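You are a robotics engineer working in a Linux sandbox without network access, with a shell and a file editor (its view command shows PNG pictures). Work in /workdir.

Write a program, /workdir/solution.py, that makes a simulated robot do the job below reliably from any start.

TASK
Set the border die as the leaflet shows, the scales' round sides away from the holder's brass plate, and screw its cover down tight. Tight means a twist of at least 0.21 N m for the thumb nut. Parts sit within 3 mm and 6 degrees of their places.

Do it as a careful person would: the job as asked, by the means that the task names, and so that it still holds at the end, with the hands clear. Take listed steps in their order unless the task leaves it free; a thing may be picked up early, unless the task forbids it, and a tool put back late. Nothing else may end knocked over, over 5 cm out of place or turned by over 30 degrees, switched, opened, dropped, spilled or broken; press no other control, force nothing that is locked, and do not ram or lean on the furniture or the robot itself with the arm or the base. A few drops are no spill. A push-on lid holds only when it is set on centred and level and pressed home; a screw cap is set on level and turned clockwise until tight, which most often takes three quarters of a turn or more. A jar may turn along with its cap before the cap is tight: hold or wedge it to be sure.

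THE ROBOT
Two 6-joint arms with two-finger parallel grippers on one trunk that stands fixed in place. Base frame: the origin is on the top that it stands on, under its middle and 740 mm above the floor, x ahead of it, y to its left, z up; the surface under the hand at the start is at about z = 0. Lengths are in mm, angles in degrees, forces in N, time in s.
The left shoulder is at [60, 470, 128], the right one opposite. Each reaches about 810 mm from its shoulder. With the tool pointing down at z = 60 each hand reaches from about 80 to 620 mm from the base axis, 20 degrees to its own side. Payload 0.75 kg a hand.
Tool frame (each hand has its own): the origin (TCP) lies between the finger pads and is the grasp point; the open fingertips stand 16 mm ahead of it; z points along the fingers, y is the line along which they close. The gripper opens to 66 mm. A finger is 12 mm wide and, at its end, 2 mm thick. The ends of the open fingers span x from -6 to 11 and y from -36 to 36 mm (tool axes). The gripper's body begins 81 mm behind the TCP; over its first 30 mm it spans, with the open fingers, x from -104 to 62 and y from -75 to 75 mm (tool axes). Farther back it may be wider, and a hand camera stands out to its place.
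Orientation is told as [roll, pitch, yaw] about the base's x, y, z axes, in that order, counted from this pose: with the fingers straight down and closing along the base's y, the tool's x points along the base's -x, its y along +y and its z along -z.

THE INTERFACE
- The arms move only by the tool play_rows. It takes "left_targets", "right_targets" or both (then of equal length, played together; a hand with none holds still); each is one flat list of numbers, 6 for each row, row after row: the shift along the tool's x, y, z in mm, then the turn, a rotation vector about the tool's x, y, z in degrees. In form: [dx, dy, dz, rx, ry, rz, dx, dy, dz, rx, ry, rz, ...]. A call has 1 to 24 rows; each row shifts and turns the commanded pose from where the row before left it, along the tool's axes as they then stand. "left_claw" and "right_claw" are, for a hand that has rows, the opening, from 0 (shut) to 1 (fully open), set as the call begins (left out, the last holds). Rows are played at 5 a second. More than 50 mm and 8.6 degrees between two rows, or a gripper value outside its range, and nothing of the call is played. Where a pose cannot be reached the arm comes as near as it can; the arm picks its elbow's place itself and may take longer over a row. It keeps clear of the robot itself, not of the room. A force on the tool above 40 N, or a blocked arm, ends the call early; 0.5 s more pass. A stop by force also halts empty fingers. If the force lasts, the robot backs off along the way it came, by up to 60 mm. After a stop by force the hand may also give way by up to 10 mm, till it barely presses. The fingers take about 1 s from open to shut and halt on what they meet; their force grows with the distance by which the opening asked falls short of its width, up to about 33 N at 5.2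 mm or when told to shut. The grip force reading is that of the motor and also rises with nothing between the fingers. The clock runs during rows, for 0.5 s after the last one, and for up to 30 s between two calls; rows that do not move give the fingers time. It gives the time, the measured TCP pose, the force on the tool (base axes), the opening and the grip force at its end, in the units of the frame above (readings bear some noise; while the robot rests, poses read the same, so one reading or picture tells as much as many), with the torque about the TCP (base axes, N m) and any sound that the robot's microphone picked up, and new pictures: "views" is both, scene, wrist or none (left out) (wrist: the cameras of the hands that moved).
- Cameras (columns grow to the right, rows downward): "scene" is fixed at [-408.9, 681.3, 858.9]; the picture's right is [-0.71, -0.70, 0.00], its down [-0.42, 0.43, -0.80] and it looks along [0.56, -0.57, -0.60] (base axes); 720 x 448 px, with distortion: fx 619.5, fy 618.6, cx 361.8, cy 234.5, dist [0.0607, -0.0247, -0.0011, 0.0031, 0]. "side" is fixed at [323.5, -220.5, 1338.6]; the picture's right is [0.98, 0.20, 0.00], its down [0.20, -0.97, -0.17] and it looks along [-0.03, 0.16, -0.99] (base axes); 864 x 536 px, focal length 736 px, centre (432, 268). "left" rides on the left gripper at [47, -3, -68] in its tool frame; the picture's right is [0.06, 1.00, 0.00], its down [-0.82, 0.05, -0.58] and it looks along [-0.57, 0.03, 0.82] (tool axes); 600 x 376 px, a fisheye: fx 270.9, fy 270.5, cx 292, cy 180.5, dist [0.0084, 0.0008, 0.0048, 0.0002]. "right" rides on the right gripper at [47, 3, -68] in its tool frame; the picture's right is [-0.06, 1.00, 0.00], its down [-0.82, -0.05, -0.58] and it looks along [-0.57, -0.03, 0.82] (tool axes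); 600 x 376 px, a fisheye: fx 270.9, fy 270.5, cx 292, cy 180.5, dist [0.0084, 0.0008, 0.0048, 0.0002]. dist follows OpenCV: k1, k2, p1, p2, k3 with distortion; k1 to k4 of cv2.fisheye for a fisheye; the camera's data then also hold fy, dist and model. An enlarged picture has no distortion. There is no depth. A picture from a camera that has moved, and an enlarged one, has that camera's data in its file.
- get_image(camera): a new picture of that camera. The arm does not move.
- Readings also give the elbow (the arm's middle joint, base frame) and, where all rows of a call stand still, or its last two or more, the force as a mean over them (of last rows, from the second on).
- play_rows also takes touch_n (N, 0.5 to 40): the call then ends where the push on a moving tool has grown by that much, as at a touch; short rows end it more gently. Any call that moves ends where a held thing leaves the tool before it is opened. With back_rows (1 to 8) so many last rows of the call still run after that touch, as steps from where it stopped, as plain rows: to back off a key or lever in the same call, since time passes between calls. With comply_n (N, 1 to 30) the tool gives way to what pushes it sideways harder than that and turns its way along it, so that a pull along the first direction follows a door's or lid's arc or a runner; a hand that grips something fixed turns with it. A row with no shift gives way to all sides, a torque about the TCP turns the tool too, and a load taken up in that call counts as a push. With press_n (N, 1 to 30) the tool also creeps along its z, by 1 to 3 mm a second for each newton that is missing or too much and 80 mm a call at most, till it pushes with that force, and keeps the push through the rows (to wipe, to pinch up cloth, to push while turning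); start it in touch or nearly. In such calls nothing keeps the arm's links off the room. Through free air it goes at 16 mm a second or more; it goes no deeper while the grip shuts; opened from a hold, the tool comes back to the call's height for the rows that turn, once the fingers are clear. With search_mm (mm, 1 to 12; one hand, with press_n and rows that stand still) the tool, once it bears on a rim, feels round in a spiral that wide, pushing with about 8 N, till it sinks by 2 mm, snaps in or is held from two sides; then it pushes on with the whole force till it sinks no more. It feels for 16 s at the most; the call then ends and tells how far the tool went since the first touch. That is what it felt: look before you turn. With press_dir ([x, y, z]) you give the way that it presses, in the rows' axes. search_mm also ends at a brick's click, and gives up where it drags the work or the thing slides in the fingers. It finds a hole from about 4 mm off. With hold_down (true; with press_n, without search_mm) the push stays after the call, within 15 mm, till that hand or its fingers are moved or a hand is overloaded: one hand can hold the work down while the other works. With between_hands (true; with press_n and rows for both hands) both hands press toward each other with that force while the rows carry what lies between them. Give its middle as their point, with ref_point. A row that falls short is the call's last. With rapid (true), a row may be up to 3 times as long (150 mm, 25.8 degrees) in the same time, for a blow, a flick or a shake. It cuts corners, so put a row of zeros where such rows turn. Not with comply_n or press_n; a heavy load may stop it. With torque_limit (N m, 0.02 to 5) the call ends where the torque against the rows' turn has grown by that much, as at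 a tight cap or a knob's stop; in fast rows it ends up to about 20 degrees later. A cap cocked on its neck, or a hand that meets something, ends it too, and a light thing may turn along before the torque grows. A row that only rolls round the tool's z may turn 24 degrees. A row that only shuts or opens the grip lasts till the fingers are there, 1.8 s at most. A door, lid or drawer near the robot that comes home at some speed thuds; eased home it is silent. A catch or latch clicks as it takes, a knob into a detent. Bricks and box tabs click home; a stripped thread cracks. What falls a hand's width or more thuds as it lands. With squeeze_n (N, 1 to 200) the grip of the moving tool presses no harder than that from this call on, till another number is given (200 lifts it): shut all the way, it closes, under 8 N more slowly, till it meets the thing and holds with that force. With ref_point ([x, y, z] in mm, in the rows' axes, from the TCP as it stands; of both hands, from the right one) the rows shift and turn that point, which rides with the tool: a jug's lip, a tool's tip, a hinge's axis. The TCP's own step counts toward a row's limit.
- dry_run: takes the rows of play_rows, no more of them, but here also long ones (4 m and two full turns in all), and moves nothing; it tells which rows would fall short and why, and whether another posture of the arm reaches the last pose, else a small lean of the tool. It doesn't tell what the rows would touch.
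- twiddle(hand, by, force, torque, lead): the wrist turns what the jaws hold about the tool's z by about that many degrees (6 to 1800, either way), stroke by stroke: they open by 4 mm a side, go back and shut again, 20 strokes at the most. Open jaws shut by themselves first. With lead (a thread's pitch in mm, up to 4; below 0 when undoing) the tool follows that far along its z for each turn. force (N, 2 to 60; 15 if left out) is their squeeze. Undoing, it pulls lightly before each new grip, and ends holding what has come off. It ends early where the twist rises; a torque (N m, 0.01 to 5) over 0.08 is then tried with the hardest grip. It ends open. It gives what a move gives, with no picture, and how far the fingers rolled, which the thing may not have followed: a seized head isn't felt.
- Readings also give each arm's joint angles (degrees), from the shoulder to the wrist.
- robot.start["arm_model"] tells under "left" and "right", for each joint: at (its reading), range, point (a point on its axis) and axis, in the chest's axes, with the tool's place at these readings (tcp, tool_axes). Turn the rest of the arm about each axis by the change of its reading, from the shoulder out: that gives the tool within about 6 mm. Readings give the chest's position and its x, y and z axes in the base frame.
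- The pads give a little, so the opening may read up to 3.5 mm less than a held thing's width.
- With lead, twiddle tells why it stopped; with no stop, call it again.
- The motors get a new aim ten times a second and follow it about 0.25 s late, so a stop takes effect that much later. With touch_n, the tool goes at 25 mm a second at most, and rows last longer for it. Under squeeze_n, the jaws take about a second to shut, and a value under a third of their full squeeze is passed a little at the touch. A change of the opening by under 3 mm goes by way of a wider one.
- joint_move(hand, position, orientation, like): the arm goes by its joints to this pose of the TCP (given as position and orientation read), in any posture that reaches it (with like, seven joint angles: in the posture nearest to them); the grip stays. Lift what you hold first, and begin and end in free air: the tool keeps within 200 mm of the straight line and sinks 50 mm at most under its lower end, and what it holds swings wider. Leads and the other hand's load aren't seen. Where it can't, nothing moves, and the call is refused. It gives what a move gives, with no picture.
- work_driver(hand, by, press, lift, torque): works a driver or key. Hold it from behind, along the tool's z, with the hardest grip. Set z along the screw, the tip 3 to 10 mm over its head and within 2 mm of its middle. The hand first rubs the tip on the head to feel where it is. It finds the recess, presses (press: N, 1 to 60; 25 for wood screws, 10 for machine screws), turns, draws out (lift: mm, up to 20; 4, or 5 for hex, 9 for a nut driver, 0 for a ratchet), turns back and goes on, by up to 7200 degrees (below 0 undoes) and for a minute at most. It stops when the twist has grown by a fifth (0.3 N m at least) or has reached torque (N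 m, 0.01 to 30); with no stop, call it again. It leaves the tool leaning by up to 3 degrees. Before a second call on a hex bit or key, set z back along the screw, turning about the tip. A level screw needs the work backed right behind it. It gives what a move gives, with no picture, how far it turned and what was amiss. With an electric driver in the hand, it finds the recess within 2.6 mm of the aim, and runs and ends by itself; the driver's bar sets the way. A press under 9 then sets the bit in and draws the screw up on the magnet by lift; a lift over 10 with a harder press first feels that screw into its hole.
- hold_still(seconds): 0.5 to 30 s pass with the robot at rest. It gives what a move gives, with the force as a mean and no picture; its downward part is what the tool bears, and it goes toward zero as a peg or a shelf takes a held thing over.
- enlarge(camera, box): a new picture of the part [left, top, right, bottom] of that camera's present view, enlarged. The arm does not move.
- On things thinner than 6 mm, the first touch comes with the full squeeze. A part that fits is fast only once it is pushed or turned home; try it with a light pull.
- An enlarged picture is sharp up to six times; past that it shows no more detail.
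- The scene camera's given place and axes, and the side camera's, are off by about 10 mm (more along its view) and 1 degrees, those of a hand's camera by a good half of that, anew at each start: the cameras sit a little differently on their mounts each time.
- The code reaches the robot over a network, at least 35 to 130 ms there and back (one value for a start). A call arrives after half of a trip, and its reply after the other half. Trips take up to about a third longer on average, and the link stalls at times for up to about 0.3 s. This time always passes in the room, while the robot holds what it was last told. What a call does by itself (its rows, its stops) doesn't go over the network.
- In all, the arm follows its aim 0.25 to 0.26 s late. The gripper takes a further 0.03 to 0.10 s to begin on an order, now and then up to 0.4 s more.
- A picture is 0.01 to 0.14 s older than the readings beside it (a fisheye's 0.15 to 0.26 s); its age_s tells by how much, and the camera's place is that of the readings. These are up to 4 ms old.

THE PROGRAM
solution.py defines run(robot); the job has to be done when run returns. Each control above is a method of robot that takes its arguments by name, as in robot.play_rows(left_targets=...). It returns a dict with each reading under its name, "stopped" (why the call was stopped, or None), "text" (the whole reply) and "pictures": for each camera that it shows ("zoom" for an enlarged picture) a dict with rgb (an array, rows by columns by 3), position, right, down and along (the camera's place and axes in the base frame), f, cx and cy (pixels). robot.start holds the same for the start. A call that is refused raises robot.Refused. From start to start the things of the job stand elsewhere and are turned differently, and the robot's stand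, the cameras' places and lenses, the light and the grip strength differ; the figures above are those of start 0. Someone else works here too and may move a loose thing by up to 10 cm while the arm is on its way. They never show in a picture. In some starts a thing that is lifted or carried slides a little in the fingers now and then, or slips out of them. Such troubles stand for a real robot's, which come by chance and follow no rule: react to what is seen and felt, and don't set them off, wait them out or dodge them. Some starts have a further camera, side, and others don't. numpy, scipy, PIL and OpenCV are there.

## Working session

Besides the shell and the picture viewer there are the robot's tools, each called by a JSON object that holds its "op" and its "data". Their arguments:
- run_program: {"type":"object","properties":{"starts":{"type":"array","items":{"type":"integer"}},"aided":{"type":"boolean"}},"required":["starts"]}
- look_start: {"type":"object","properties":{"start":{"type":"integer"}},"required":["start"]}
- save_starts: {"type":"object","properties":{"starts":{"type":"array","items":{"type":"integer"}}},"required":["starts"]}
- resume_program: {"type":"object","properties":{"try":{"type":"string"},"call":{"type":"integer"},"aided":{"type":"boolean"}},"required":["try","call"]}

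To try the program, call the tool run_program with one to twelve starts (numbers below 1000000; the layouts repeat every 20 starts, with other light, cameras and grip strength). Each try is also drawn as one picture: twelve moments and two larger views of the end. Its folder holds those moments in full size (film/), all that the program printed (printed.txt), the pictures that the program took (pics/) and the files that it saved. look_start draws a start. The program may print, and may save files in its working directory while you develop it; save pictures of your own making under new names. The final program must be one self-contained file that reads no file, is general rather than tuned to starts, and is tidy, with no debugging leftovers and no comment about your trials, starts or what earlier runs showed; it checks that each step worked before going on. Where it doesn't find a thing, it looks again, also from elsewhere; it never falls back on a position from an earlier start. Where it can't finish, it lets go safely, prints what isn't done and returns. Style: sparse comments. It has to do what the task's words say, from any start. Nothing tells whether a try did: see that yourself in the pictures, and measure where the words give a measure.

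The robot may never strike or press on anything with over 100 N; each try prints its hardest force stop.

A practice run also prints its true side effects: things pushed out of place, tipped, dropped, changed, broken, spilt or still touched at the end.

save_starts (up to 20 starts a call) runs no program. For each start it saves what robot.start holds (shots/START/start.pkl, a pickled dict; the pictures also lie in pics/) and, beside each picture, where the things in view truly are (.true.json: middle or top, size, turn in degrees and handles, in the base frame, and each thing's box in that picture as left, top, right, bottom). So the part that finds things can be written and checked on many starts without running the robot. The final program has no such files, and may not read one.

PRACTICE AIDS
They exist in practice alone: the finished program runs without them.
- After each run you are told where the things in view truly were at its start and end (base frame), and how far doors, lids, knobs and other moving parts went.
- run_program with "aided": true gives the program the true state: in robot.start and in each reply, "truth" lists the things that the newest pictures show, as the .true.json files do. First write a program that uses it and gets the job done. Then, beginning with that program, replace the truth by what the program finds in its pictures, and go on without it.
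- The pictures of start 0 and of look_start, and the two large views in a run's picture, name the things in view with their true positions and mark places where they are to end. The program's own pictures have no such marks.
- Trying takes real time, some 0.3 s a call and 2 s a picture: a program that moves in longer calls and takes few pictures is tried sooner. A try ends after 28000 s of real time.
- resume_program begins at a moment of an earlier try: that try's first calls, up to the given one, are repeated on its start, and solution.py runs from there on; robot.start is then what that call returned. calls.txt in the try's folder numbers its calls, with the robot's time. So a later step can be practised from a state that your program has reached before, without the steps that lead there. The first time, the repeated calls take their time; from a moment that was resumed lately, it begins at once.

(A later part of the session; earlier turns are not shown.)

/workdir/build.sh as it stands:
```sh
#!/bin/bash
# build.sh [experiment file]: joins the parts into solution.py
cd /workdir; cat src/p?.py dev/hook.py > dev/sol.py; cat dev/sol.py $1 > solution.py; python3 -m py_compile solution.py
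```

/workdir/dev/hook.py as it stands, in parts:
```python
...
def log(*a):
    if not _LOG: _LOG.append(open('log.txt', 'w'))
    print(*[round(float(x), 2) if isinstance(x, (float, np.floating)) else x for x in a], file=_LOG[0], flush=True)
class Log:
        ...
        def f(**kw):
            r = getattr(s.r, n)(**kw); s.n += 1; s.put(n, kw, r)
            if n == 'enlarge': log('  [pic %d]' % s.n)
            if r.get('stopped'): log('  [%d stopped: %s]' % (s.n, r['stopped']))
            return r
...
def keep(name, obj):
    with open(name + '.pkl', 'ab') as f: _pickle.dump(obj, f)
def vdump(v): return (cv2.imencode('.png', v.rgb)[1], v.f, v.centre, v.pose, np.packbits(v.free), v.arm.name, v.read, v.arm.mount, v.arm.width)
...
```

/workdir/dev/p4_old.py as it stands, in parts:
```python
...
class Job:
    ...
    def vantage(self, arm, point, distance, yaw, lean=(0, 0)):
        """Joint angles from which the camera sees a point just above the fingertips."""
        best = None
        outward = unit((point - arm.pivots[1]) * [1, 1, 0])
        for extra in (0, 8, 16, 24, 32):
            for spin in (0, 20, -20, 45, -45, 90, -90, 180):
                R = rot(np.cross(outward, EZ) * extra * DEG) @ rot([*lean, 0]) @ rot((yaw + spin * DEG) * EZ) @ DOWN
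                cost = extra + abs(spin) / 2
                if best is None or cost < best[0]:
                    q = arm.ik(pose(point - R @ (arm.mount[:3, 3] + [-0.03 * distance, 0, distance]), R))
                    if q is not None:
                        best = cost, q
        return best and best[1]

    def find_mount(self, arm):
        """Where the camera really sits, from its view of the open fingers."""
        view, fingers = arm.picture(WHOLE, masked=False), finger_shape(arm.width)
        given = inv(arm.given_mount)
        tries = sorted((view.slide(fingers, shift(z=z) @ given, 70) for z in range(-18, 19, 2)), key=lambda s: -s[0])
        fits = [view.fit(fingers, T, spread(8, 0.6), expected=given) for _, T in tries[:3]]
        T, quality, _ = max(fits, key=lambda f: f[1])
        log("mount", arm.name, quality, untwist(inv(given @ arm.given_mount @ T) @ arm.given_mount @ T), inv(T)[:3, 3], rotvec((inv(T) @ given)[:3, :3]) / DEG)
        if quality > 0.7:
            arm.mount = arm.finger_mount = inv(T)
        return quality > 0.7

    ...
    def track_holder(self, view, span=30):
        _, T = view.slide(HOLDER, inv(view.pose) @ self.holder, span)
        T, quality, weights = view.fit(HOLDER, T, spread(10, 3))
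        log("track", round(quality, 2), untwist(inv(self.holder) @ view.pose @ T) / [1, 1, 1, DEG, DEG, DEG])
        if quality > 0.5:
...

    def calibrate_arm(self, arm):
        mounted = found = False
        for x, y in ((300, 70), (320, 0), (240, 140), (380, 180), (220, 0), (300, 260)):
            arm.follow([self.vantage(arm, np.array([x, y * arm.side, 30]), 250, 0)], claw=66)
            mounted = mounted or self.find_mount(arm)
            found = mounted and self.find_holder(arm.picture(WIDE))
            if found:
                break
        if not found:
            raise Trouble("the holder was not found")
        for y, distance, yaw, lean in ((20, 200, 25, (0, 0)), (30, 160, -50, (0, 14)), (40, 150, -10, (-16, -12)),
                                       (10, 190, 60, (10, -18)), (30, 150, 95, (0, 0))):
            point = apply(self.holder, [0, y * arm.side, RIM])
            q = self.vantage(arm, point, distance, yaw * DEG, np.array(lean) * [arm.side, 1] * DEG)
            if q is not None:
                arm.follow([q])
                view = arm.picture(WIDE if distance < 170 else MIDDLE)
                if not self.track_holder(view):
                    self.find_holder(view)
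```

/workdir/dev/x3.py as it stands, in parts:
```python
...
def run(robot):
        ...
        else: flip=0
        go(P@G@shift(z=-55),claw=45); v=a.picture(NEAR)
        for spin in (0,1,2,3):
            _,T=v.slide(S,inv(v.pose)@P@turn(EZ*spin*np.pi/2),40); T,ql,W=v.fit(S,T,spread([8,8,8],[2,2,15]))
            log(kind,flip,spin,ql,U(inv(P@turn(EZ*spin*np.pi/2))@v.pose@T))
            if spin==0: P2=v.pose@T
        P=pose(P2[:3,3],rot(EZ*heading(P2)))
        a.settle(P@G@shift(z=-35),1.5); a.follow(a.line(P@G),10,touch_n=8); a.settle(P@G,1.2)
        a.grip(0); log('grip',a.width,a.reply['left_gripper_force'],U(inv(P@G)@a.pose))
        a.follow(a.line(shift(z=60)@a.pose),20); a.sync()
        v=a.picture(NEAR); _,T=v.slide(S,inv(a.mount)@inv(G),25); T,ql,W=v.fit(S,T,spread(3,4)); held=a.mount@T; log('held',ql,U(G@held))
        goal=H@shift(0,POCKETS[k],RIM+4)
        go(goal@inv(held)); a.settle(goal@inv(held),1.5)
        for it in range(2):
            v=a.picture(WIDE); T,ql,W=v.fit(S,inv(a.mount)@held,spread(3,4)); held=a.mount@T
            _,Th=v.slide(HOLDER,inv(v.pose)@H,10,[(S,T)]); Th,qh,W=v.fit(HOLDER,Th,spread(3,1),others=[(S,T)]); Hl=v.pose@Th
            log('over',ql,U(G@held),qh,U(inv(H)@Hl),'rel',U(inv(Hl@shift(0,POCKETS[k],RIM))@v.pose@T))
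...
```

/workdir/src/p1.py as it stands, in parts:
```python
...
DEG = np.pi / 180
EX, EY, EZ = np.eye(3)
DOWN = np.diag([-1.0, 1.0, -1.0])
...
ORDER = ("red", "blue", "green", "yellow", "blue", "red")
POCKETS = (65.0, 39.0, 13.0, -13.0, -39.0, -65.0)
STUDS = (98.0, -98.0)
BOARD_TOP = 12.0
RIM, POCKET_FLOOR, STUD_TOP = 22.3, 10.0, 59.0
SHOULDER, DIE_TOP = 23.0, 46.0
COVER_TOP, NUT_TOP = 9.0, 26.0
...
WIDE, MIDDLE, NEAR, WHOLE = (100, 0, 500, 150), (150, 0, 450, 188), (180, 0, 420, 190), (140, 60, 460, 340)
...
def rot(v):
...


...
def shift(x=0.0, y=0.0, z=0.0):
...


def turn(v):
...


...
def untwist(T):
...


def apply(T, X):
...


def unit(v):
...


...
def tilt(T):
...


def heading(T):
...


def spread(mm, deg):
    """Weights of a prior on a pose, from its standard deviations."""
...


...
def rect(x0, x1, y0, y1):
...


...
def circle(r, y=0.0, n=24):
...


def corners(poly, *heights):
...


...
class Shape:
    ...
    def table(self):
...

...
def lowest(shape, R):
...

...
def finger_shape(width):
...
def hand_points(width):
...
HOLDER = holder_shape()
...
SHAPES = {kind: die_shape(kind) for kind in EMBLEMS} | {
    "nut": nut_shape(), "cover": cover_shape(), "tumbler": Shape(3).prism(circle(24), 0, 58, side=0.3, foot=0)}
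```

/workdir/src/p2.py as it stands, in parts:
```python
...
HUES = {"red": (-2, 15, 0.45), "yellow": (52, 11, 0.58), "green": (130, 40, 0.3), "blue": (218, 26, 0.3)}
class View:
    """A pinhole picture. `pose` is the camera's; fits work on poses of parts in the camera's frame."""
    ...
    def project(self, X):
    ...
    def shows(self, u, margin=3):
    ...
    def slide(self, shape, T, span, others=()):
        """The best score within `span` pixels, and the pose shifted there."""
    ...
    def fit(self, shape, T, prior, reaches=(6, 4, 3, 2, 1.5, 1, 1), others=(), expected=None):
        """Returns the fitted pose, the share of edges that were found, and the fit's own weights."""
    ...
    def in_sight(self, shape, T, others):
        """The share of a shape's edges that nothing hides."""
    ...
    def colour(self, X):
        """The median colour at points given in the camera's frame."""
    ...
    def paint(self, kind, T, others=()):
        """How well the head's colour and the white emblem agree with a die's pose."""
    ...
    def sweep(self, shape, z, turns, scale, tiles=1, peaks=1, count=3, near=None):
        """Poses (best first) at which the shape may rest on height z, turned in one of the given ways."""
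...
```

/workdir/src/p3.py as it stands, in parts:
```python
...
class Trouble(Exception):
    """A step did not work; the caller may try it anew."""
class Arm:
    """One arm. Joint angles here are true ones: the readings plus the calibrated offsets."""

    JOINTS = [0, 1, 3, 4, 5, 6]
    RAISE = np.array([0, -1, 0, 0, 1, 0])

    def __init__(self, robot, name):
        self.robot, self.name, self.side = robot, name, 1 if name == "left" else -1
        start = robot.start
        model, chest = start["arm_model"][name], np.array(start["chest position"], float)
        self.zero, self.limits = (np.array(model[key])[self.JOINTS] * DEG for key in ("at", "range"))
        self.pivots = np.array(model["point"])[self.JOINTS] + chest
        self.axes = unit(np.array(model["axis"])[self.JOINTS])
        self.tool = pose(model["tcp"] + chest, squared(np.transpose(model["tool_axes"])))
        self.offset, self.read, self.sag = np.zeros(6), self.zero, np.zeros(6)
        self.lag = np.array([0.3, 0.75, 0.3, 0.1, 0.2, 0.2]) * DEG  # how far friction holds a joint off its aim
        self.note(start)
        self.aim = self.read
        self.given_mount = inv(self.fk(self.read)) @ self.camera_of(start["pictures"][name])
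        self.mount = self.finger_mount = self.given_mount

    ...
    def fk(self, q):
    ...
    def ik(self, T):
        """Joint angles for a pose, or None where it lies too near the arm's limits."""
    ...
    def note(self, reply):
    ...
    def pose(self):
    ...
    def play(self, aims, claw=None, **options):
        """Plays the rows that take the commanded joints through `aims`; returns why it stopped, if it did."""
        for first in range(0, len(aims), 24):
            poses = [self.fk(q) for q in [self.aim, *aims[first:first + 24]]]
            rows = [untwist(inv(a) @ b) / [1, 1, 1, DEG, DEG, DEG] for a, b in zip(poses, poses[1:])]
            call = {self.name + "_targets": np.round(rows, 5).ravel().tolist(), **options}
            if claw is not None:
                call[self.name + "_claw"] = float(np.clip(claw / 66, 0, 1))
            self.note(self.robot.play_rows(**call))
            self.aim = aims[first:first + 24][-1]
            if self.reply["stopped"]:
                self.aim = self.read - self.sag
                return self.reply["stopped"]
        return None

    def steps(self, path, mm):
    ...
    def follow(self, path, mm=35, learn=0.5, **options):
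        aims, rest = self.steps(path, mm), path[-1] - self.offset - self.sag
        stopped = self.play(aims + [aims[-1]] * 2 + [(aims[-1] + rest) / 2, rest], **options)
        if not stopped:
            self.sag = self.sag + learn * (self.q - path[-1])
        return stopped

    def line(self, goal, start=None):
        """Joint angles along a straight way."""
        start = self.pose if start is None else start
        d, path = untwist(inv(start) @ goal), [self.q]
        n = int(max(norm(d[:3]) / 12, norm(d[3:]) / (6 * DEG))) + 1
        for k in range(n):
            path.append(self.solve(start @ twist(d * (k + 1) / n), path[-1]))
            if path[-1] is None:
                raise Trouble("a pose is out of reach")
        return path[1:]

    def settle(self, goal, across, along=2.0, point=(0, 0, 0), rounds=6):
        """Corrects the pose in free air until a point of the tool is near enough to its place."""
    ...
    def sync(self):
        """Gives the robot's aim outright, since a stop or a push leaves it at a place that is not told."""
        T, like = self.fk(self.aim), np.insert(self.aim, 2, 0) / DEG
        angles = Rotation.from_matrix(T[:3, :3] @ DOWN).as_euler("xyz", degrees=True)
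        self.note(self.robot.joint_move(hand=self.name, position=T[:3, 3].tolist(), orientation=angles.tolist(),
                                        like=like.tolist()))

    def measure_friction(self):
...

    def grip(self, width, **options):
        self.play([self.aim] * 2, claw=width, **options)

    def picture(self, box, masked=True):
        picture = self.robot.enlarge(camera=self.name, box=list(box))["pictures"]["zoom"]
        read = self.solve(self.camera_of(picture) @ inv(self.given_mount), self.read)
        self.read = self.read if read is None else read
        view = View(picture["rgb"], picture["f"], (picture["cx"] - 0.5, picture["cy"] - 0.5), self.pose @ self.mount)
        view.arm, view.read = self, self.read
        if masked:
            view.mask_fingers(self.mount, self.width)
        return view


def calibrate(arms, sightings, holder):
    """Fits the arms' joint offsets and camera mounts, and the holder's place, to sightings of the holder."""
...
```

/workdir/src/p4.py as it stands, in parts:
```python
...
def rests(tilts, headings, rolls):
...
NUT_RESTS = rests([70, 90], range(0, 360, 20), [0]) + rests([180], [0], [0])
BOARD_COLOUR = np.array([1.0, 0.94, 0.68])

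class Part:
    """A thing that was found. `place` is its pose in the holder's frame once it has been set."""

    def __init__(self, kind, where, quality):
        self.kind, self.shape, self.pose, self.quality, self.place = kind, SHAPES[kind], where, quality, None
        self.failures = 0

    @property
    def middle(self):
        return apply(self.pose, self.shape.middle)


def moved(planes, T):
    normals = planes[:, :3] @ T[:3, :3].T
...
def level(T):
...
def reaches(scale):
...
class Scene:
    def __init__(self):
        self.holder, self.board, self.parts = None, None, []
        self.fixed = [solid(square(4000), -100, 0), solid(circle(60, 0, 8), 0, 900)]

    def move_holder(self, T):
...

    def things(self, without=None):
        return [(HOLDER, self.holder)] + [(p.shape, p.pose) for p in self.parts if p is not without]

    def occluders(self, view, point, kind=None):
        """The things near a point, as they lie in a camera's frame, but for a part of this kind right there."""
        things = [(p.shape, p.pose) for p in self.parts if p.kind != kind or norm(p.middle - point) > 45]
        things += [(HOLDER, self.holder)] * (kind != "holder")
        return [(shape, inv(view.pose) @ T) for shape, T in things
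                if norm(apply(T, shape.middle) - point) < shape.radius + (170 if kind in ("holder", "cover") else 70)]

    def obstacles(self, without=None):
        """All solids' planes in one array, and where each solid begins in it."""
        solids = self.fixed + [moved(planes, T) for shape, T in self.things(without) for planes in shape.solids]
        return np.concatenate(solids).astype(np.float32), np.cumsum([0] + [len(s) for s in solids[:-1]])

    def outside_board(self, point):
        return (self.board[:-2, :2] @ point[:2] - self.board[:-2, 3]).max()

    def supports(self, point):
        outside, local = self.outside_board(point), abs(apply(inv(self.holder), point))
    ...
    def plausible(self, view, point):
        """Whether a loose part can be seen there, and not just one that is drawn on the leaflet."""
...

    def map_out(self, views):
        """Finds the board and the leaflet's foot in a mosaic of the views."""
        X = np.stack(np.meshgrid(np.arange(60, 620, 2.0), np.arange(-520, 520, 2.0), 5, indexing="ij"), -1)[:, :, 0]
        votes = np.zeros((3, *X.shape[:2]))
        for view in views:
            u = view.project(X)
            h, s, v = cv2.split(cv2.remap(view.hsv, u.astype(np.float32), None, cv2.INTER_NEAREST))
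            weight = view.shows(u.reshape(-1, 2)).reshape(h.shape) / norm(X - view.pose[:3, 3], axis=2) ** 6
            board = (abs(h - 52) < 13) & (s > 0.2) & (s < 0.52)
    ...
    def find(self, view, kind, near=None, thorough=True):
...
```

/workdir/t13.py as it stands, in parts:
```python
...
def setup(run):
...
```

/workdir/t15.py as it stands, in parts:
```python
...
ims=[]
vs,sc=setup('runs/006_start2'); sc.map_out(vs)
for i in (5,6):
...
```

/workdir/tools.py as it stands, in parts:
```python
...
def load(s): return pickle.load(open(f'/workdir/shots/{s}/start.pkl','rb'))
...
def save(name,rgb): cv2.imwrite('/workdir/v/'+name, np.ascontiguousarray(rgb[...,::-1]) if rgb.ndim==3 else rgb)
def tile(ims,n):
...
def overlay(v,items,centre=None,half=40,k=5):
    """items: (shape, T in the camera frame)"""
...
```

```bash
cd /workdir; python3 - <<'E'
s=open('src/p4.py').read()
a=s.index("    def things(self"); b=s.index("    def occluders(self")
s=s[:a]+s[b:]
a=s.index("    def obstacles(self"); b=s.index("    def outside_board(self")
s=s[:a]+'''    def obstacles(self, without=None):
        things = [(p.shape, p.pose) for p in self.parts if p is not without]
        things += [] if self.holder is None else [(HOLDER, self.holder)]
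        return self.fixed + [moved(planes, T) for shape, T in things for planes in shape.solids]

    def floor(self, point):
        return BOARD_TOP if self.outside_board(point) < 0 else 0.0

'''+s[b:]
s=s.replace('''    def __init__(self, kind, where, quality):
        self.kind, self.shape, self.pose, self.quality, self.place = kind, SHAPES[kind], where, quality, None
        self.failures = 0
''','''    def __init__(self, kind, where, quality):
        self.kind, self.shape, self.quality, self.place = kind, SHAPES[kind], quality, None
        R = where[:3, :3]
        if tilt(where) < (3 if kind == "cover" else 8) * DEG:
            R = rot(heading(where) * EZ * (kind != "nut"))
        elif kind == "nut":
            across = unit(np.cross(EZ + 0.01 * EX, R[:, 2]))
            R = np.c_[across, np.cross(R[:, 2], across), R[:, 2]]
        self.pose = pose(apply(where, self.shape.middle) - R @ self.shape.middle, R)
''')
s+='''
    def confirm(self, part, views):
        """A part's quality over all the views that should show it."""
        scores = [0.8 * part.quality]
        for view in views:
            T, others = inv(view.pose) @ part.pose, self.occluders(view, part.middle, part.kind)
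            if self.plausible(view, part.middle) and view.in_sight(part.shape, T, others) > 0.7:
                scale = view.f / apply(T, part.shape.middle)[2]
                _, T = view.slide(part.shape, T, int(6 * scale), others)
                scores.append(view.fit(part.shape, T, spread(3, 3), reaches(scale)[2:], others)[1])
        return np.mean(scores)

    def take_stock(self, views):
        """Replaces the loose parts with what the views show; returns the kinds of which one is missing."""
        self.parts, missing = [p for p in self.parts if p.place is not None], []
        for kind, count in COUNTS.items():
            for thorough in (False, True):
                need = count - sum(p.kind == kind for p in self.parts)
                if need == 0 or thorough and kind != "nut":
                    continue
                found = [p for view in views for p in self.find(view, kind, None, thorough) if p.quality > 0.5]
                for part in found * (kind not in HUES):
                    part.quality = self.confirm(part, views)
                for part in sorted(found, key=lambda p: -p.quality):
                    taken = [p.middle for p in self.parts if p.kind != "cover" or kind == "cover"]
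                    taken += [point for k, point in self.ghosts if k == kind]
                    if need and part.quality > LEAST.get(kind, 0.7) - 0.12 * thorough and all(
                            norm(point - part.middle) > (20 if kind in HUES else 26) for point in taken):
                        self.parts.append(part)
                        need -= 1
                        log("found", kind, part.quality, part.middle, tilt(part.pose) / DEG, heading(part.pose) / DEG)
            if kind != "tumbler" and sum(p.kind == kind for p in self.parts) < count:
                missing.append(kind)
        return missing
'''
s=s.replace('''BOARD_COLOUR =''','''COUNTS = {"cover": 1, "red": 2, "blue": 2, "green": 1, "yellow": 1, "tumbler": 8, "nut": 2}
LEAST = {"cover": 0.6, "tumbler": 0.55, "nut": 0.62}
BOARD_COLOUR =''')
s=s.replace("self.holder, self.board, self.parts = None, None, []","self.holder, self.board, self.parts, self.ghosts = None, None, [], []")
open('src/p4.py','w').write(s)

s=open('src/p3.py').read()
s=s.replace('''        view = View(picture["rgb"], picture["f"], (picture["cx"] - 0.5, picture["cy"] - 0.5), self.pose @ self.mount)
''','''        view = View((picture["rgb"] * self.gains).astype(np.uint8), picture["f"],
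                    (picture["cx"] - 0.5, picture["cy"] - 0.5), self.pose @ self.mount)
''')
s=s.replace("self.offset, self.read, self.sag = np.zeros(6), self.zero, np.zeros(6)","self.offset, self.sag, self.gains = np.zeros(6), np.zeros(6), np.ones(3)")
s=s.replace('''        stopped = self.play(aims + [aims[-1]] * 2 + [(aims[-1] + rest) / 2, rest], **options)
''','''        stopped = self.play(aims + [aims[-1]] * 2 + [(aims[-1] + rest) / 2, rest, rest], **options)
''')
s=s.replace('''            if self.reply["stopped"]:
                self.aim = self.read - self.sag
                return self.reply["stopped"]
        return None
''','''            stopped = self.reply["stopped"]
            if stopped or "press_n" in options:
                self.aim, self.synced = self.read - self.sag, False
            if stopped and "left the tool" in stopped:
                raise Trouble("a part slipped out of the fingers")
            if stopped:
                return stopped
        return None
''')
s=s.replace('''        self.aim = self.read
        self.given''','''        self.aim, self.synced = self.read, False
        self.given''')
s=s.replace('''        T, like = self.fk(self.aim), np.insert(self.aim, 2, 0) / DEG
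''','''        T, like, self.synced = self.fk(self.aim), np.insert(self.aim, 2, 0) / DEG, True
''')
s=s.replace('''    def grip(self, width, **options):
        self.play([self.aim] * 2, claw=width, **options)
''','''    def grip(self, width):
        self.play([self.aim] * 2, claw=width)

    def press(self, force, rows=3, **options):
        """Pushes straight down."""
        return self.play([self.aim] * rows, press_n=force, press_dir=(-self.pose[2, :3]).tolist(), **options)

    def raised(self, q, height):
        """The posture with the hand lifted by the shoulder."""
        q = q + self.RAISE * max(height, 0) / max(norm((self.fk(q)[:3, 3] - self.pivots[1])[:2]), 250)
        return np.clip(q, *(self.limits.T + self.offset + [[4 * DEG], [-4 * DEG]]))
''')
open('src/p3.py','w').write(s)
E
cat > src/p5.py <<'E'


# ---------------------------------------------------------------- planning

STANDOFF = 52  # how far back along the fingers a grip is looked at and left


class Grip:
    """A pose of the tool in a part's frame, leaning about the line on which the fingers close."""

    def __init__(self, kind, spin, lean, shallow=False):
        height, self.width, depth = {"nut": (19.5, 29.5, 4.5), "cover": (4.5, 37.8, 6.5)}.get(kind, (35, 15.7, 8))
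        depth = 2.5 if shallow else min(depth, 4) if abs(lean) > 15 else depth
        centred = kind == "nut" and lean == 0  # a nut is twirled about the tool's own axis
        self.pose = pose([0, 0, height], rot(spin * DEG * EZ) @ DOWN @ rot(lean * DEG * EY)) @ shift(
            x=0 if centred else -3, z=depth - 16)
        self.lean, self.final = abs(lean), centred if kind == "nut" else abs(lean) <= 15
        self.cost = 1.5 * shallow + 0.5 * (lean != 0)


LEANS = (0, *range(15, 181, 15), *range(-15, -180, -15))
GRIPS = {kind: [Grip(kind, spin, lean) for spin in range(0, 360, 90) for lean in LEANS] for kind in HUES} | {
    "nut": [Grip("nut", spin, lean) for spin in range(0, 360, 30) for lean in (LEANS if spin % 90 == 0 else [0])],
    "cover": [Grip("cover", spin, lean, shallow) for spin in (90, 270) for lean in (0, 15, -15) for shallow in (0, 1)]}


def clearance(solids, points, margins=0.0):
    return min(((planes[:, :3] @ points.T - planes[:, 3:]).max(0) - margins).min() for planes in solids)


class Move:
    def __init__(self, cost, arm=None, grip=None, target=None, final=False):
        self.cost, self.arm, self.grip, self.target, self.final = cost, arm, grip, target, final


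class Planner:
    """Chooses how a part is gripped, and where it is set down if no grip takes it straight to a goal."""

    def __init__(self, scene, arms, part, goals):
        self.scene, self.arms, self.part, self.goals = scene, arms, part, goals
        self.solids, self.grips = scene.obstacles(without=part), GRIPS[part.kind]
        self.points = hand_points(self.grips[0].width + 11)
        self.margins = 0.5 + 0.05 * (16 - self.points[:, 2]).clip(0, 160)
        self.efforts, self.finishes = {}, {}

    def effort(self, arm, tool):
        """How awkward a pose of the open hand is, with the ways to and from it."""
        key = arm.name, np.round(tool[:3] * [20, 20, 20, 1]).astype(int).tobytes()
        if key not in self.efforts:
            self.efforts[key], lean, postures = np.inf, np.arccos(np.clip(-tool[2, 2], -1, 1)) / DEG, []
            for T in (shift(z=STANDOFF) @ tool, tool, tool @ shift(z=-STANDOFF)):
                postures.append(arm.ik(T) if lean < 76 else None)
                if postures[-1] is None:
                    return np.inf
            gap = min(clearance(self.solids, apply(tool @ shift(z=-back), self.points), self.margins) + 0.05 * back
                      for back in (0, 14, 30))
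            if gap > -2.5:
                stretch = max(0, 40 - min(q[2] for q in postures) / DEG) / 12
                roll = max(0, abs(postures[1][5]) / DEG - 150) / 20
                self.efforts[key] = (lean / 25) ** 2 + max(0, 4 - gap) ** 2 / 3 + stretch + roll
        return self.efforts[key]

    def finish(self, arm, grip):
        """The cheapest move to a goal with this grip."""
        if (arm, grip) not in self.finishes:
            moves, holder = [Move(np.inf)], self.scene.holder
            for goal in self.goals * grip.final:
                tool = goal @ grip.pose
                if self.part.kind == "nut":  # the camera, on the tool's x side, should see the holder
                    blind = 1 - unit(holder[:3, 3] - goal[:3, 3]) @ tool[:3, 0]
                elif abs(tool[:3, 1] @ holder[:3, 0]) > 0.9:
                    blind = 0.5 * (tool[:3, 0] @ holder[:3, 1] > 0)
                else:
                    continue
                moves.append(Move(self.effort(arm, tool) + blind, arm, grip, goal, True))
            self.finishes[arm, grip] = min(moves, key=lambda m: m.cost)
        return self.finishes[arm, grip]

    def onward(self, place):
        """What it will cost to go on from a place where the part is set down."""
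        upright = tilt(place) < 0.1
        grips = [(arm, grip) for arm in self.arms for grip in self.grips if (grip.final if upright else grip.lean == 45)]
        return min(self.effort(arm, place @ grip.pose) + grip.cost + (self.finish(arm, grip).cost if upright else 0)
                   for arm, grip in grips if not upright or self.finish(arm, grip).cost < np.inf)

    def spots(self):
        """Free, flat places, the handiest first."""
        ring = corners(np.r_[circle(34, 0, 16), circle(18, 0, 8)], 6, 30)
        points = [np.array([x, y, self.scene.floor(np.array([x, y]))]) for x in range(130, 400, 15)
                  for y in range(-240, 241, 30) if abs(self.scene.outside_board(np.array([x, y]))) > 24]
        points.sort(key=lambda p: norm(p - self.goals[0][:3, 3]) + norm(p - self.part.middle) / 4 + abs(p[1]) / 2)
        return (p for p in points if clearance(self.solids, ring + p) > 3)

    def relay(self, picks, turns):
        best, since = Move(np.inf), 0
        for spot in self.spots():
            for R in turns:
                place = pose(spot - lowest(self.part.shape, R) * EZ * (R[2, 2] < 0.9), R)
                cost, arm, grip = min(((c + self.effort(a, place @ g.pose), a, g) for c, a, g in picks),
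                                      key=lambda m: m[0])
                if cost < best.cost:
                    cost += self.onward(place) + 0.3 * since
                    best = Move(cost, arm, grip, place) if cost < best.cost else best
            since += best.cost < np.inf
            if since > 7:
                break
        return best

    def best(self):
        part = self.part
        bottom = min(apply(part.pose, part.shape.points), key=lambda p: p[2])
        start = shift(z=np.clip(self.scene.floor(bottom) - bottom[2], 0, 6)) @ part.pose
        picks = []
        for arm in self.arms:
            for grip in self.grips:
                cost = self.effort(arm, start @ grip.pose) + grip.cost
                if cost < np.inf:
                    way = untwist(inv(arm.pose) @ start @ grip.pose @ shift(z=-STANDOFF))
                    picks.append((cost + 1.2 * (norm(way[:3]) > 30 or norm(way[3:]) > 14 * DEG), arm, grip))
        picks.sort(key=lambda p: p[0])
        if not picks or not any(self.finish(a, g).cost < np.inf for a in self.arms for g in self.grips):
            raise Trouble(f"no way was found to grip or set the {part.kind} part")
        cost, arm, grip = min(((c + self.finish(a, g).cost, a, g) for c, a, g in picks), key=lambda m: m[0])
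        moves = [Move(cost, arm, grip, self.finish(arm, grip).target, True)]
        if cost > 9 and part.kind != "cover":
            moves.append(self.relay([p for p in picks if p[2].lean <= 75][:8] or picks[:1], STANDING))
            moves[-1].cost += 5
            if min(m.cost for m in moves) > 30 and tilt(part.pose) > 0.3:
                moves.append(self.relay(picks[:4], LYING[part.kind == "nut"]))
                moves[-1].cost += 22
        move = min(moves, key=lambda m: m.cost)
        if move.cost == np.inf:
            raise Trouble(f"no way was found to bring the {part.kind} part to its place")
        return move


STANDING = rests([0], range(0, 360, 30), [0])
LYING = [rests([lean], range(0, 360, 45), range(0, 360, 90)) for lean in (90, 70)]
E
cat > src/p6.py <<'E'


# ---------------------------------------------------------------- the job

class Job:
    def __init__(self, robot):
        self.robot, self.scene, self.sightings = robot, Scene(), []
        self.arms = [Arm(robot, "left"), Arm(robot, "right")]
        self.out = list(self.arms)  # the arms that are not parked

    # ------------------------------------------------------------ getting about

    def travel(self, arm, goal, load=None, held=None, claw=None):
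        """Takes the lowest way to a posture that keeps the hand and its load clear of all things."""
        for other in [a for a in self.out if a is not arm]:
            self.park(other)
        self.out = [arm]
        self.go(arm, goal, load, held, claw)

    def park(self, arm):
        self.go(arm, arm.ik(pose([290, 420 * arm.side, 270], DOWN)), claw=66)
        self.out = [a for a in self.out if a is not arm]

    def go(self, arm, goal, load=None, held=None, claw=None):
        if goal is None:
            raise Trouble("a pose is out of reach")
        if not arm.synced:
            arm.sync()
        points, solids = hand_points(max(arm.width, claw or 0)), self.scene.obstacles(without=load)
        if load is not None:
            points = np.r_[points, apply(held, load.shape.table[::3, :3])]

        def gap(q):
            return clearance(solids, apply(arm.fk(q), points))

        def shortfall(path):
            legs = list(zip([arm.q, *path], path))
            wanted = min(gap(arm.q), 20) - 2, 18, min(gap(goal), 20) - 2
            return max(min(wanted[0] + 60 * t * (k > 0) + 99 * (k > 1), wanted[1],
                           wanted[2] + 60 * (1 - t) * (k < len(legs) - 1) + 99 * (k < len(legs) - 2))
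                       - gap(a + (b - a) * t) for k, (a, b) in enumerate(legs)
                       for t in np.linspace(0, 1, int(abs(b - a).max() / (4 * DEG)) + 3)[1:])

        ends = [(q, apply(arm.fk(q), points)[:, 2].min()) for q in (arm.q, goal)]
        paths = [[arm.raised(q, height - z) for q, z in ends] + [goal] for height in (0, 50, 70, 90, 110, 140, 180)]
        paths += [[p[0], arm.ik(pose([230, 250 * arm.side, 240], DOWN)), *p[1:]] for p in paths[2::2]]
        path = next((p for p in paths if shortfall(p) <= 0), None) or min(paths, key=shortfall)
        log("  go", arm.name, [i for i, p in enumerate(paths) if p is path], shortfall(path), arm.fk(goal)[:3, 3])
        if arm.follow(path, 35 if load is None else 25, claw=claw):
            raise Trouble("the arm met something on its way")

    def vantage(self, arm, point, distance, yaw=0.0, lean=(0, 0)):
        """Joint angles from which the camera sees a point just above the fingertips."""
        outward, solids = unit((point - arm.pivots[1]) * [1, 1, 0]), self.scene.obstacles()
        ways = [(extra, spin) for extra in (0, 8, 16, 24, 32) for spin in (0, 20, -20, 45, -45, 90, -90, 180)]
        for extra, spin in sorted(ways, key=lambda w: w[0] + abs(w[1]) / 2):
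            R = rot(np.cross(outward, EZ) * extra * DEG) @ rot([*lean, 0]) @ rot((yaw + spin * DEG) * EZ) @ DOWN
            T = pose(point - R @ (arm.mount[:3, 3] + [-0.03 * distance, 0, distance]), R)
            q = arm.ik(T)
            if q is not None and clearance(solids, apply(T, hand_points(66))) > 15:
                return q
        return None

    def look_from(self, arm, q, box=WIDE):
        self.travel(arm, q, claw=66)
        return arm.picture(box)

    # ------------------------------------------------------------ calibration

    def find_mount(self, arm):
        """Where the camera really sits, from its view of the open fingers."""
        view, fingers = arm.picture(WHOLE, masked=False), finger_shape(arm.width)
        given = inv(arm.given_mount)
        tries = sorted((view.slide(fingers, shift(z=z) @ given, 70) for z in range(-18, 19, 2)), key=lambda s: -s[0])
        fits = [view.fit(fingers, T, spread(8, 0.6), expected=given) for _, T in tries[:3]]
        T, quality, _ = max(fits, key=lambda f: f[1])
        log("mount", arm.name, quality, inv(T)[:3, 3])
        if quality > 0.7:
            arm.mount = arm.finger_mount = inv(T)
        return quality > 0.7

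    def calibrate_arm(self, arm):
        scene, mounted, seen = self.scene, False, None
        for x, y in ((300, 70), (320, 0), (240, 140), (380, 180), (220, 0), (300, 260)):
            self.travel(arm, self.vantage(arm, np.array([x, y * arm.side, 30]), 250), claw=66)
            mounted = mounted or self.find_mount(arm)
            view = arm.picture(WIDE)
            seen = scene.search_holder(view) if mounted else None
            if seen:
                break
        if not seen:
            raise Trouble("the holder was not found")
        board = view.colour(apply(seen[0], [[x, y, 0] for x in (-60, -45, 45, 60) for y in range(-110, 111, 20)]))
        arm.gains = BOARD_COLOUR / board / (BOARD_COLOUR / board).max()
        if scene.holder is None:
            scene.holder = level(view.pose @ seen[0])
        self.sight(view, seen)
        for y, distance, yaw, lean in ((20, 200, 25, (0, 0)), (30, 160, -50, (0, 14)), (40, 150, -10, (-16, -12)),
                                       (10, 190, 60, (10, -18)), (30, 150, 95, (0, 0))):
            point = apply(scene.holder, [0, y * arm.side, RIM])
            q = self.vantage(arm, point, distance, yaw * DEG, np.array(lean) * [arm.side, 1] * DEG)
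            if q is not None:
                view = self.look_from(arm, q, WIDE if distance < 170 else MIDDLE)
                self.sight(view, scene.track_holder(view, 30) or scene.search_holder(view))

    def sight(self, view, seen):
        if seen:
            self.sightings.append((view.arm, view.read, *seen))
            self.scene.holder = calibrate(self.arms, self.sightings, self.scene.holder)

    # ------------------------------------------------------------ finding the parts

    def survey(self):
        """Looks the bench over until all loose parts are found, or no view is left."""
        scene, views = self.scene, []
        for spots, distance, yaw in ((((390, 70), (215, 70), (215, 240), (405, 240)), 270, 0),
                                     (((440, 130), (300, 30), (150, 30), (140, 200), (300, 330), (460, 350)), 230, 30),
                                     (((450, 40), (330, 160), (130, 120), (130, 340), (300, 450)), 230, -40)):
            for arm in sorted(self.arms, key=lambda a: a not in self.out):
                for x, y in spots:
                    point = np.array([x, y * arm.side + np.clip(scene.holder[1, 3], -70, 70), 20])
                    q = self.vantage(arm, point, distance, yaw * arm.side * DEG)
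                    if q is not None:
                        views.append(self.look_from(arm, q))
                        keep("survey", vdump(views[-1]))
            self.locate_holder(min(views, key=lambda v: norm(v.project(scene.holder[:3, 3]) - [300, 200])), strict=False)
            if scene.board is None:
                scene.map_out(views)
            missing = scene.take_stock(views)
            if not missing:
                return
            log("missing", missing)

    def locate_holder(self, view, load=(), strict=True):
        """The holder's pose as this view has it."""
        seen = self.scene.track_holder(view, 12, load) or self.scene.search_holder(view, load)
        if seen:
            log("  holder", untwist(inv(self.scene.holder) @ view.pose @ seen[0]) / [1, 1, 1, DEG, DEG, DEG])
            self.scene.move_holder(level(view.pose @ seen[0]))
        elif strict:
            raise Trouble("the holder is not where it was")
        return self.scene.holder

    def look_at(self, arm, part):
        """Takes a close look at a loose part and corrects its pose."""
        scene = self.scene
        found = scene.find(arm.picture(WIDE if part.kind == "cover" else MIDDLE), part.kind, part.middle)
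        found = [p for p in found if p.quality > LEAST.get(part.kind, 0.7) - 0.1 and not any(
            norm(p.middle - other.middle) < min(15, norm(p.middle - part.middle)) for other in scene.parts)]
        if not found:
            raise Trouble(f"the {part.kind} part is not where it was")
        best = max(found, key=lambda p: p.quality - norm(p.middle - part.middle) / 300)
        log("  look", part.kind, best.quality, best.middle - part.middle, tilt(best.pose) / DEG, heading(best.pose) / DEG)
        part.pose = best.pose

    # ------------------------------------------------------------ handling

    def in_hand(self, arm, part, held, view=None, leeway=4):
        """The part's pose in the tool's frame, as the camera sees it now; None if it is not there."""
        view = view or arm.picture(WIDE if part.kind == "cover" else NEAR)
        expected = inv(arm.mount) @ held
        scale, fits = view.f / apply(expected, part.shape.middle)[2], []
        for lean in (0, 7, -7, 15, -15, 25, -25):
            start = inv(arm.mount) @ shift(3, 0, 9) @ turn(lean * DEG * EY) @ shift(-3, 0, -9) @ held
            _, T = view.slide(part.shape, start, int(leeway * scale))
            T, quality, _ = view.fit(part.shape, T, spread(3, 4), np.r_[reaches(scale), 1])
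            if part.kind in HUES:
                quality = np.sqrt(quality * view.paint(part.kind, T))
            fits.append((quality - abs(lean) / 300, T))
            if quality > (0.85 if part.kind in HUES else 0.72):
                break
        quality, T = max(fits, key=lambda f: f[0])
        log("  held", quality, len(fits), untwist(arm.mount @ T @ inv(held)) / [1, 1, 1, DEG, DEG, DEG])
        return arm.mount @ T if quality > 0.45 else None

    def approach(self, part, goals):
        """Plans a move and brings the hand to its standoff, looking and planning anew until the two agree."""
        for looks in range(5):
            move = Planner(self.scene, self.arms, part, goals).best()
            log("plan", part.kind, move.arm.name, move.cost, move.grip.lean, move.final, move.target[:3, 3], tilt(move.target) / DEG)
            standoff = part.pose @ move.grip.pose @ shift(z=-STANDOFF)
            way = untwist(inv(move.arm.pose) @ standoff)
            if looks and norm(way[:3]) < 35 and norm(way[3:]) < 20 * DEG:
                return move
            self.travel(move.arm, move.arm.ik(standoff), claw=move.grip.width + 24)
            self.look_at(move.arm, part)
        raise Trouble(f"the {part.kind} part looks different from every side")

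    def pick(self, arm, part, grip):
        """Grips the part and lifts it; returns its pose in the tool's frame."""
        tool = part.pose @ grip.pose
        arm.follow(arm.line(tool @ shift(z=-32)), 12, claw=grip.width + 13)
        arm.settle(tool @ shift(z=-32), 2.0, 3.0)
        arm.follow(arm.line(tool), 8, touch_n=8)
        if norm(arm.pose[:3, 3] - tool[:3, 3]) > 7:
            raise Trouble("the fingers met something on the way to a part")
        for _ in range(2):
            arm.settle(tool, 0.7 if grip.final and part.kind == "nut" else 1.5, 1.5)
            held = self.in_hand(arm, part, inv(arm.pose) @ part.pose)
            if held is None:
                raise Trouble(f"the {part.kind} part is not between the fingers")
            error = apply(arm.pose @ held, part.shape.middle) - part.middle
            part.pose = shift(*error) @ part.pose
            tool = part.pose @ grip.pose
            if norm(error) < 1.2:
                break
        arm.grip(0)
        log("  grip", arm.width, arm.reply[arm.name + "_gripper_force"])
        if not -4.5 < arm.width - grip.width < 3:
            raise Trouble(f"the {part.kind} part was not gripped squarely")
        held = inv(arm.pose) @ part.pose
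        held[1, 3] -= apply(held, grip.pose[:3, 3])[1]
        arm.follow(arm.line(shift(z=30) @ arm.pose), 10, learn=1)
        return self.check_hold(arm, part, held)

    def check_hold(self, arm, part, held, view=None):
        held = self.in_hand(arm, part, held, view) if arm.width > GRIPS[part.kind][0].width - 5 else None
        if held is None:
            raise Trouble(f"the {part.kind} part is not in the fingers")
        return held

    def release(self, arm, room=14):
        arm.grip(min(arm.width + room, 66))
        arm.follow(arm.line(arm.pose @ shift(z=-STANDOFF + 4)), 10, learn=0)

    def set_down(self, arm, part, held, target):
        self.travel(arm, arm.ik(shift(z=28) @ target @ inv(held)), part, held)
        held = self.check_hold(arm, part, held)
        arm.follow(arm.line(shift(z=7) @ target @ inv(held)), 8)
        arm.settle(shift(z=7) @ target @ inv(held), 3.0, 3.0)
        for _ in range(3):
            arm.press(3, 7)
            log("  down", untwist(inv(target) @ arm.pose @ held) / [1, 1, 1, DEG, DEG, DEG])
            if apply(arm.pose @ held, part.shape.middle)[2] < apply(target, part.shape.middle)[2] + 2:
                break
        part.pose = Part(part.kind, arm.pose @ held, 1).pose
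        self.release(arm)

    def bring(self, kind, place, turns):
        """Fetches a part until it hangs over its place; returns the arm, the part, its hold and its goal."""
        scene = self.scene
        goals = [scene.holder @ place @ turn(a * DEG * EZ) for a in turns]
        loose = [p for p in scene.parts if p.kind == kind and p.place is None]
        if not loose:
            raise Trouble(f"no {kind} part was found")
        part = min(loose, key=lambda p: norm(p.middle - goals[0][:3, 3]))
        for _ in range(5):
            move = self.approach(part, goals)
            held = self.pick(move.arm, part, move.grip)
            if move.final:
                return move.arm, part, held, inv(scene.holder) @ move.target
            self.set_down(move.arm, part, held, move.target)
        raise Trouble(f"the {kind} part could not be stood up within reach")

    def hover(self, arm, part, held, place, height, across):
        """Brings the held part to a height over its place, by the camera's view of both."""
        scene, aside = self.scene, shift(-48 * (part.kind == "cover"), 0, height + 6)
        for _ in range(3):
            before = scene.holder
            over = before @ aside @ place @ inv(held)
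            self.travel(arm, arm.ik(over), part, held)
            view = arm.picture(WIDE)
            held = self.check_hold(arm, part, held, view if part.kind == "cover" else None)
            part.pose = arm.pose @ held
            holder = self.locate_holder(view)
            if norm(apply(holder, place[:3, 3]) - apply(before, place[:3, 3])) < 12:
                break
        tool = holder @ shift(z=height) @ place @ inv(held)
        if part.kind == "cover":
            arm.follow(arm.line(shift(z=4) @ tool), 10)
        arm.settle(tool, across, 2.0, held[:3, 3], 8)
        return held

    def set_die(self, pocket):
        kind, scene = ORDER[pocket], self.scene
        arm, part, held, place = self.bring(kind, shift(0, POCKETS[pocket], POCKET_FLOOR),
                                            [0] if kind == "red" else range(0, 360, 90))
        for _ in range(4):
            held = self.hover(arm, part, held, place, RIM - POCKET_FLOOR + 4, 0.9)
            arm.press(10, search_mm=3)
            error = untwist(inv(scene.holder @ place) @ arm.pose @ held)
            log("  sunk", error / [1, 1, 1, DEG, DEG, DEG], arm.reply["text"].split("\n")[-2:])
            if error[2] < 4:
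                break
            arm.follow(arm.line(shift(z=RIM) @ arm.pose), 8, learn=0)
        else:
            raise Trouble(f"the {kind} die did not go into its pocket")
        self.release(arm)
        self.verify(arm, part, place)

    def verify(self, arm, part, place):
        view = arm.picture(WIDE)
        part.place = place
        part.pose = self.scene.holder @ place
        expected = inv(view.pose) @ self.locate_holder(view) @ place
        others = self.scene.occluders(view, part.middle, part.kind)
        _, T = view.slide(part.shape, expected, 8, others)
        T, quality, _ = view.fit(part.shape, T, spread(4, 3), others=others)
        error = untwist(inv(expected) @ T)
        log("set", part.kind, quality, error / [1, 1, 1, DEG, DEG, DEG], view.paint(part.kind, T, others) if part.kind in HUES else "")

    def set_cover(self):
        scene = self.scene
        arm, part, held, place = self.bring("cover", shift(z=POCKET_FLOOR + SHOULDER), (0, 180))
        held = self.hover(arm, part, held, place, STUD_TOP - place[2, 3] + 4, 0.7)
        arm.picture(WIDE)
        arm.press(8, search_mm=3)
        error = untwist(inv(scene.holder @ place) @ arm.pose @ held)
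        log("  sunk", error / [1, 1, 1, DEG, DEG, DEG], arm.reply["text"].split("\n")[-2:])
        self.in_hand(arm, part, held)
        self.release(arm)
        self.verify(arm, part, place)

    def set_nut(self, stud):
        scene = self.scene
        arm, part, held, place = self.bring("nut", shift(0, STUDS[stud], POCKET_FLOOR + SHOULDER + COVER_TOP), range(0, 360, 30))
        held = self.hover(arm, part, held, place, STUD_TOP - place[2, 3] + 4, 0.7)
        log("  nut in hand", untwist(held @ turn(np.pi * EY)) / [1, 1, 1, DEG, DEG, DEG])
        arm.picture(WIDE)
        checkpoint(self, "nut%d" % stud, (self.arms.index(arm), scene.parts.index(part), held, place))
        arm.press(6, search_mm=3)
        error = untwist(inv(scene.holder @ place) @ arm.pose @ held)
        log("  sunk", error / [1, 1, 1, DEG, DEG, DEG], arm.reply["text"].split("\n")[-2:])
        arm.picture(WIDE)
        for _ in range(3):
            arm.note(self.robot.twiddle(hand=arm.name, by=1080, force=15, torque=0.3, lead=1.25))
            log("  twiddle", untwist(inv(scene.holder @ place) @ arm.pose @ held)[:3], arm.width, arm.reply["text"].split("\n")[-3:])
            arm.picture(WIDE)
            if arm.reply["stopped"]:
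                break
        arm.aim, arm.synced = arm.read - arm.sag, False
        self.release(arm, 4)
        self.verify(arm, part, place)

    def prepare(self):
        for arm in self.arms:
            self.park(arm)
            arm.measure_friction()
        for arm in self.arms:
            self.calibrate_arm(arm)
        log("calibrated", [a.offset / DEG for a in self.arms], self.scene.holder[:3, 3])
        self.survey()
E
python3 - <<'E'
s=open('/workdir/src/p4.py').read()
s=s.replace('''    def map_out(self, views):''','''    def track_holder(self, view, span, load=()):
        """The holder's pose in the camera's frame and the fit's weights, if it is near its known place."""
        others = self.occluders(view, self.holder[:3, 3], "holder")
        _, T = view.slide(HOLDER, inv(view.pose) @ self.holder, span, others)
        T, quality, weights = view.fit(HOLDER, T, spread(10, 3), others=others)
        log("  track", quality)
        return (T, weights) if quality > 0.55 else None

    def search_holder(self, view, load=()):
        fits = []
        for guess in view.sweep(HOLDER, BOARD_TOP, rests([0], range(0, 180, 3), [0]), 0.6):
            for flip in (0, np.pi):
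                T = guess @ turn(flip * EZ)
                others = [(p.shape, T @ p.place) for p in self.parts if p.place is not None]
                T, quality, weights = view.fit(HOLDER, T, spread(20, 5), (8, 6, 6, 4, 3, 2, 1.5, 1, 1), others)
                plate, plain = (view.colour(apply(T, corners(rect(x - 2, x + 2, -25, 25), RIM))) for x in (-21, 21))
                if plate[0] / plate[2] > 1.15 * plain[0] / plain[2]:
                    fits.append((quality, T, weights))
        quality, T, weights = max(fits, key=lambda f: f[0], default=(0, None, None))
        log("  search holder", quality)
        return (T, weights) if quality > 0.55 else None

    def map_out(self, views):''')
open('/workdir/src/p4.py','w').write(s)
s=open('/workdir/dev/hook.py').read()
s+='''def checkpoint(job, name, extra=None):
    r = job.robot; job.robot = None
    for a in job.arms: a.robot = None; a.reply = {k: v for k, v in a.reply.items() if k not in ('pictures', 'truth')}
    import sys as _sys, types as _types
    m = _sys.modules.setdefault(Job.__module__, _types.ModuleType('x')); m.__dict__.update({k: globals()[k] for k in ('Job', 'Arm', 'Scene', 'Part', 'Shape')})
    with open('ck_%s_%d.pkl' % (name, r.n), 'wb') as f: _pickle.dump((job, extra), f)
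    job.robot = r
    for a in job.arms: a.robot = r
    log('== checkpoint', name, r.n, 'cpu', _time.process_time())
def restore(robot, path):
    import glob as _glob
    class U(_pickle.Unpickler):
        def find_class(s, m, n): return globals()[n] if n in ('Job', 'Arm', 'Scene', 'Part', 'Shape') else super().find_class(m, n)
    job, extra = U(open(_glob.glob('/workdir/runs/' + path)[0], 'rb')).load(); job.robot = robot
    for a in job.arms: a.robot = robot
    for p in job.scene.parts: p.shape = SHAPES[p.kind]
    return job, extra
'''
open('/workdir/dev/hook.py','w').write(s)
E
cat > dev/x4.py <<'E'
def run(robot):
    robot=Log(robot); job=Job(robot); job.prepare(); checkpoint(job,'ready')
    steps=[(job.set_die,k) for k in range(6)]+[(job.set_cover,)]+[(job.set_nut,k) for k in range(2)]
    for k,(f,*a) in enumerate(steps):
        for tries in range(3):
            try: f(*a); break
            except Trouble as e:
                log('TROUBLE',e)
                for arm in job.out: job.release(arm)
                job.survey()
        checkpoint(job,'step%d'%k)
    for a in job.arms: job.park(a)
E
./build.sh dev/x4.py; cat > t16.py <<'E'
from t13 import *
class R: start=load(2)
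vs,sc=setup('runs/006_start2'); t0=time.time(); sc.map_out(vs); print(sc.take_stock(vs),time.time()-t0)
arms=[Arm(R,'left'),Arm(R,'right')]
for p in sc.parts:
    if p.kind=='tumbler': continue
    place={'nut':shift(0,-98,42),'cover':shift(z=33)}.get(p.kind,shift(0,POCKETS[ORDER.index(p.kind)] if p.kind in ORDER else 0,10))
    goals=[sc.holder@place@turn(a*DEG*EZ) for a in {'red':[0],'nut':range(0,360,30),'cover':(0,180)}.get(p.kind,range(0,360,90))]
    t0=time.time()
    try: m=Planner(sc,arms,p,goals).best(); print(p.kind,p.middle.round(),m.arm.name,round(m.cost,1),m.grip.lean,m.final,m.target[:3,3].round(),round(tilt(m.target)/DEG),round(time.time()-t0,1))
    except Trouble as e: print(p.kind,e)
E
python3 t16.py | sed 's/\(\.[0-9][0-9]\)[0-9]*/\1/g; s/  */ /g'
```

```text
board [ 447.01 213.31 210.14 217.72 199.64 -345.92 436.5 -350.33]
leaflet 493.66 -0.79 [-316.1 92.1]
found cover 0.74 [403.6 -70.38 22.49] 8.53e-07 179.65
found red 1.00 [189.62 49.3 22.66] 0.0 17.48
found red 0.96 [439.76 105.88 35.1 ] 0.0 161.19
found blue 0.97 [ 165.07 -146.52 8.79] 89.89 -107.57
found blue 0.94 [ 295.1 -289.31 34.66] 0.0 46.97
found green 0.98 [ 314.1 -373.11 22.67] 0.0 32.81
found yellow 0.95 [219.52 129.57 34.98] 0.0 75.12
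found tumbler 0.79 [ 304.11 -514.53 29.85] 0.0 0.04
found tumbler 0.74 [ 305.55 -428.18 31.79] 0.0 -0.73
found tumbler 0.72 [ 224.2 -429.32 30.12] 0.0 -0.07
found tumbler 0.67 [ 224.46 -513.71 26.77] 0.0 0.22
found nut 0.76 [329.35 110.64 19.13] 0.0 0.0
found nut 0.64 [ 549.09 -315.96 13.71] 0.0 0.0
[] 10.87
cover [404. -70. 22.] right 1.3 0 True [295. -69. 45.] 0 0.1
red [190. 49. 23.] right 1.2 0 True [295. -5. 22.] 0 0.2
red [440. 106. 35.] left 1.4 0 True [295. -5. 22.] 0 0.1
blue [ 165. -147. 9.] right 20.7 75 False [ 235. -210. 12.] 0 2.7
blue [ 295. -289. 35.] right 1.2 0 True [295. -31. 22.] 0 0.2
green [ 314. -373. 23.] right 1.9 0 True [295. -56. 22.] 0 0.2
yellow [220. 130. 35.] left 2.6 15 True [295. -82. 22.] 0 0.2
nut [329. 111. 19.] left 6.3 0 False [160. -30. 0.] 0 0.6
nut no way was found to grip or set the nut part
```

```bash
cd /workdir; cat > t17.py <<'E'
from t13 import *
sol.log=lambda *a:0
class R: start=load(2)
vs,sc=setup('runs/006_start2'); sc.map_out(vs); sc.take_stock(vs)
arms=[Arm(R,'left'),Arm(R,'right')]; a=arms[1]
p=[p for p in sc.parts if p.kind=='blue'][0]; P=Planner(sc,arms,p,[sc.holder@shift(0,39,10)@turn(a*DEG*EZ) for a in range(0,360,90)])
print(a.limits.T/DEG)
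for g in P.grips:
    T=shift(z=1)@p.pose@g.pose; lean=np.arccos(-T[2,2])/DEG
    if lean<70 and abs(T[2,1])<.3 and g.lean<=90:
        q=a.ik(T); print(g.lean,round(lean),'camdown' if T[2,0]<0 else 'camup',None if q is None else (q/DEG).round(),round(clearance(P.solids,apply(T,P.points),P.margins),1),round(P.effort(a,T),1))
v=[v for v in vs if v.shows(v.project(np.array([[549,-316,14.]])))[0]]
save('s.png',tile([overlay(x,[],x.project(np.array([549,-316,14.])),40,4) for x in v],4))
E
python3 t17.py
```

```text
[[-175. -104.    2. -175. -105. -175.]
 [ 175.   70.  178.  175.  126.  175.]]
30 60 camdown [102.  31. 110. -49.  83. 147.] -11.4 inf
45 45 camdown [ 97.  23. 114. -42.  72. 139.] -11.2 inf
60 30 camdown [ 91.  16. 117. -32.  62. 128.] -1.4 inf
75 15 camdown [ 82.  12. 119. -18.  54. 112.] 3.9 0.4
90 1 camup [ 73.  10. 120.   0.  51.  91.] 5.2 0.0
30 60 camup [102.  32. 110. -49.  83. -33.] -45.6 inf
45 45 camup [ 98.  24. 114. -42.  72. -40.] -11.8 inf
60 30 camup [ 91.  17. 116. -32.  62. -52.] -4.7 inf
75 15 camup [ 83.  12. 118. -18.  54. -67.] 4.1 3.8
90 1 camdown [ 74.  10. 120.   0.  51. -88.] 5.2 0.0
```

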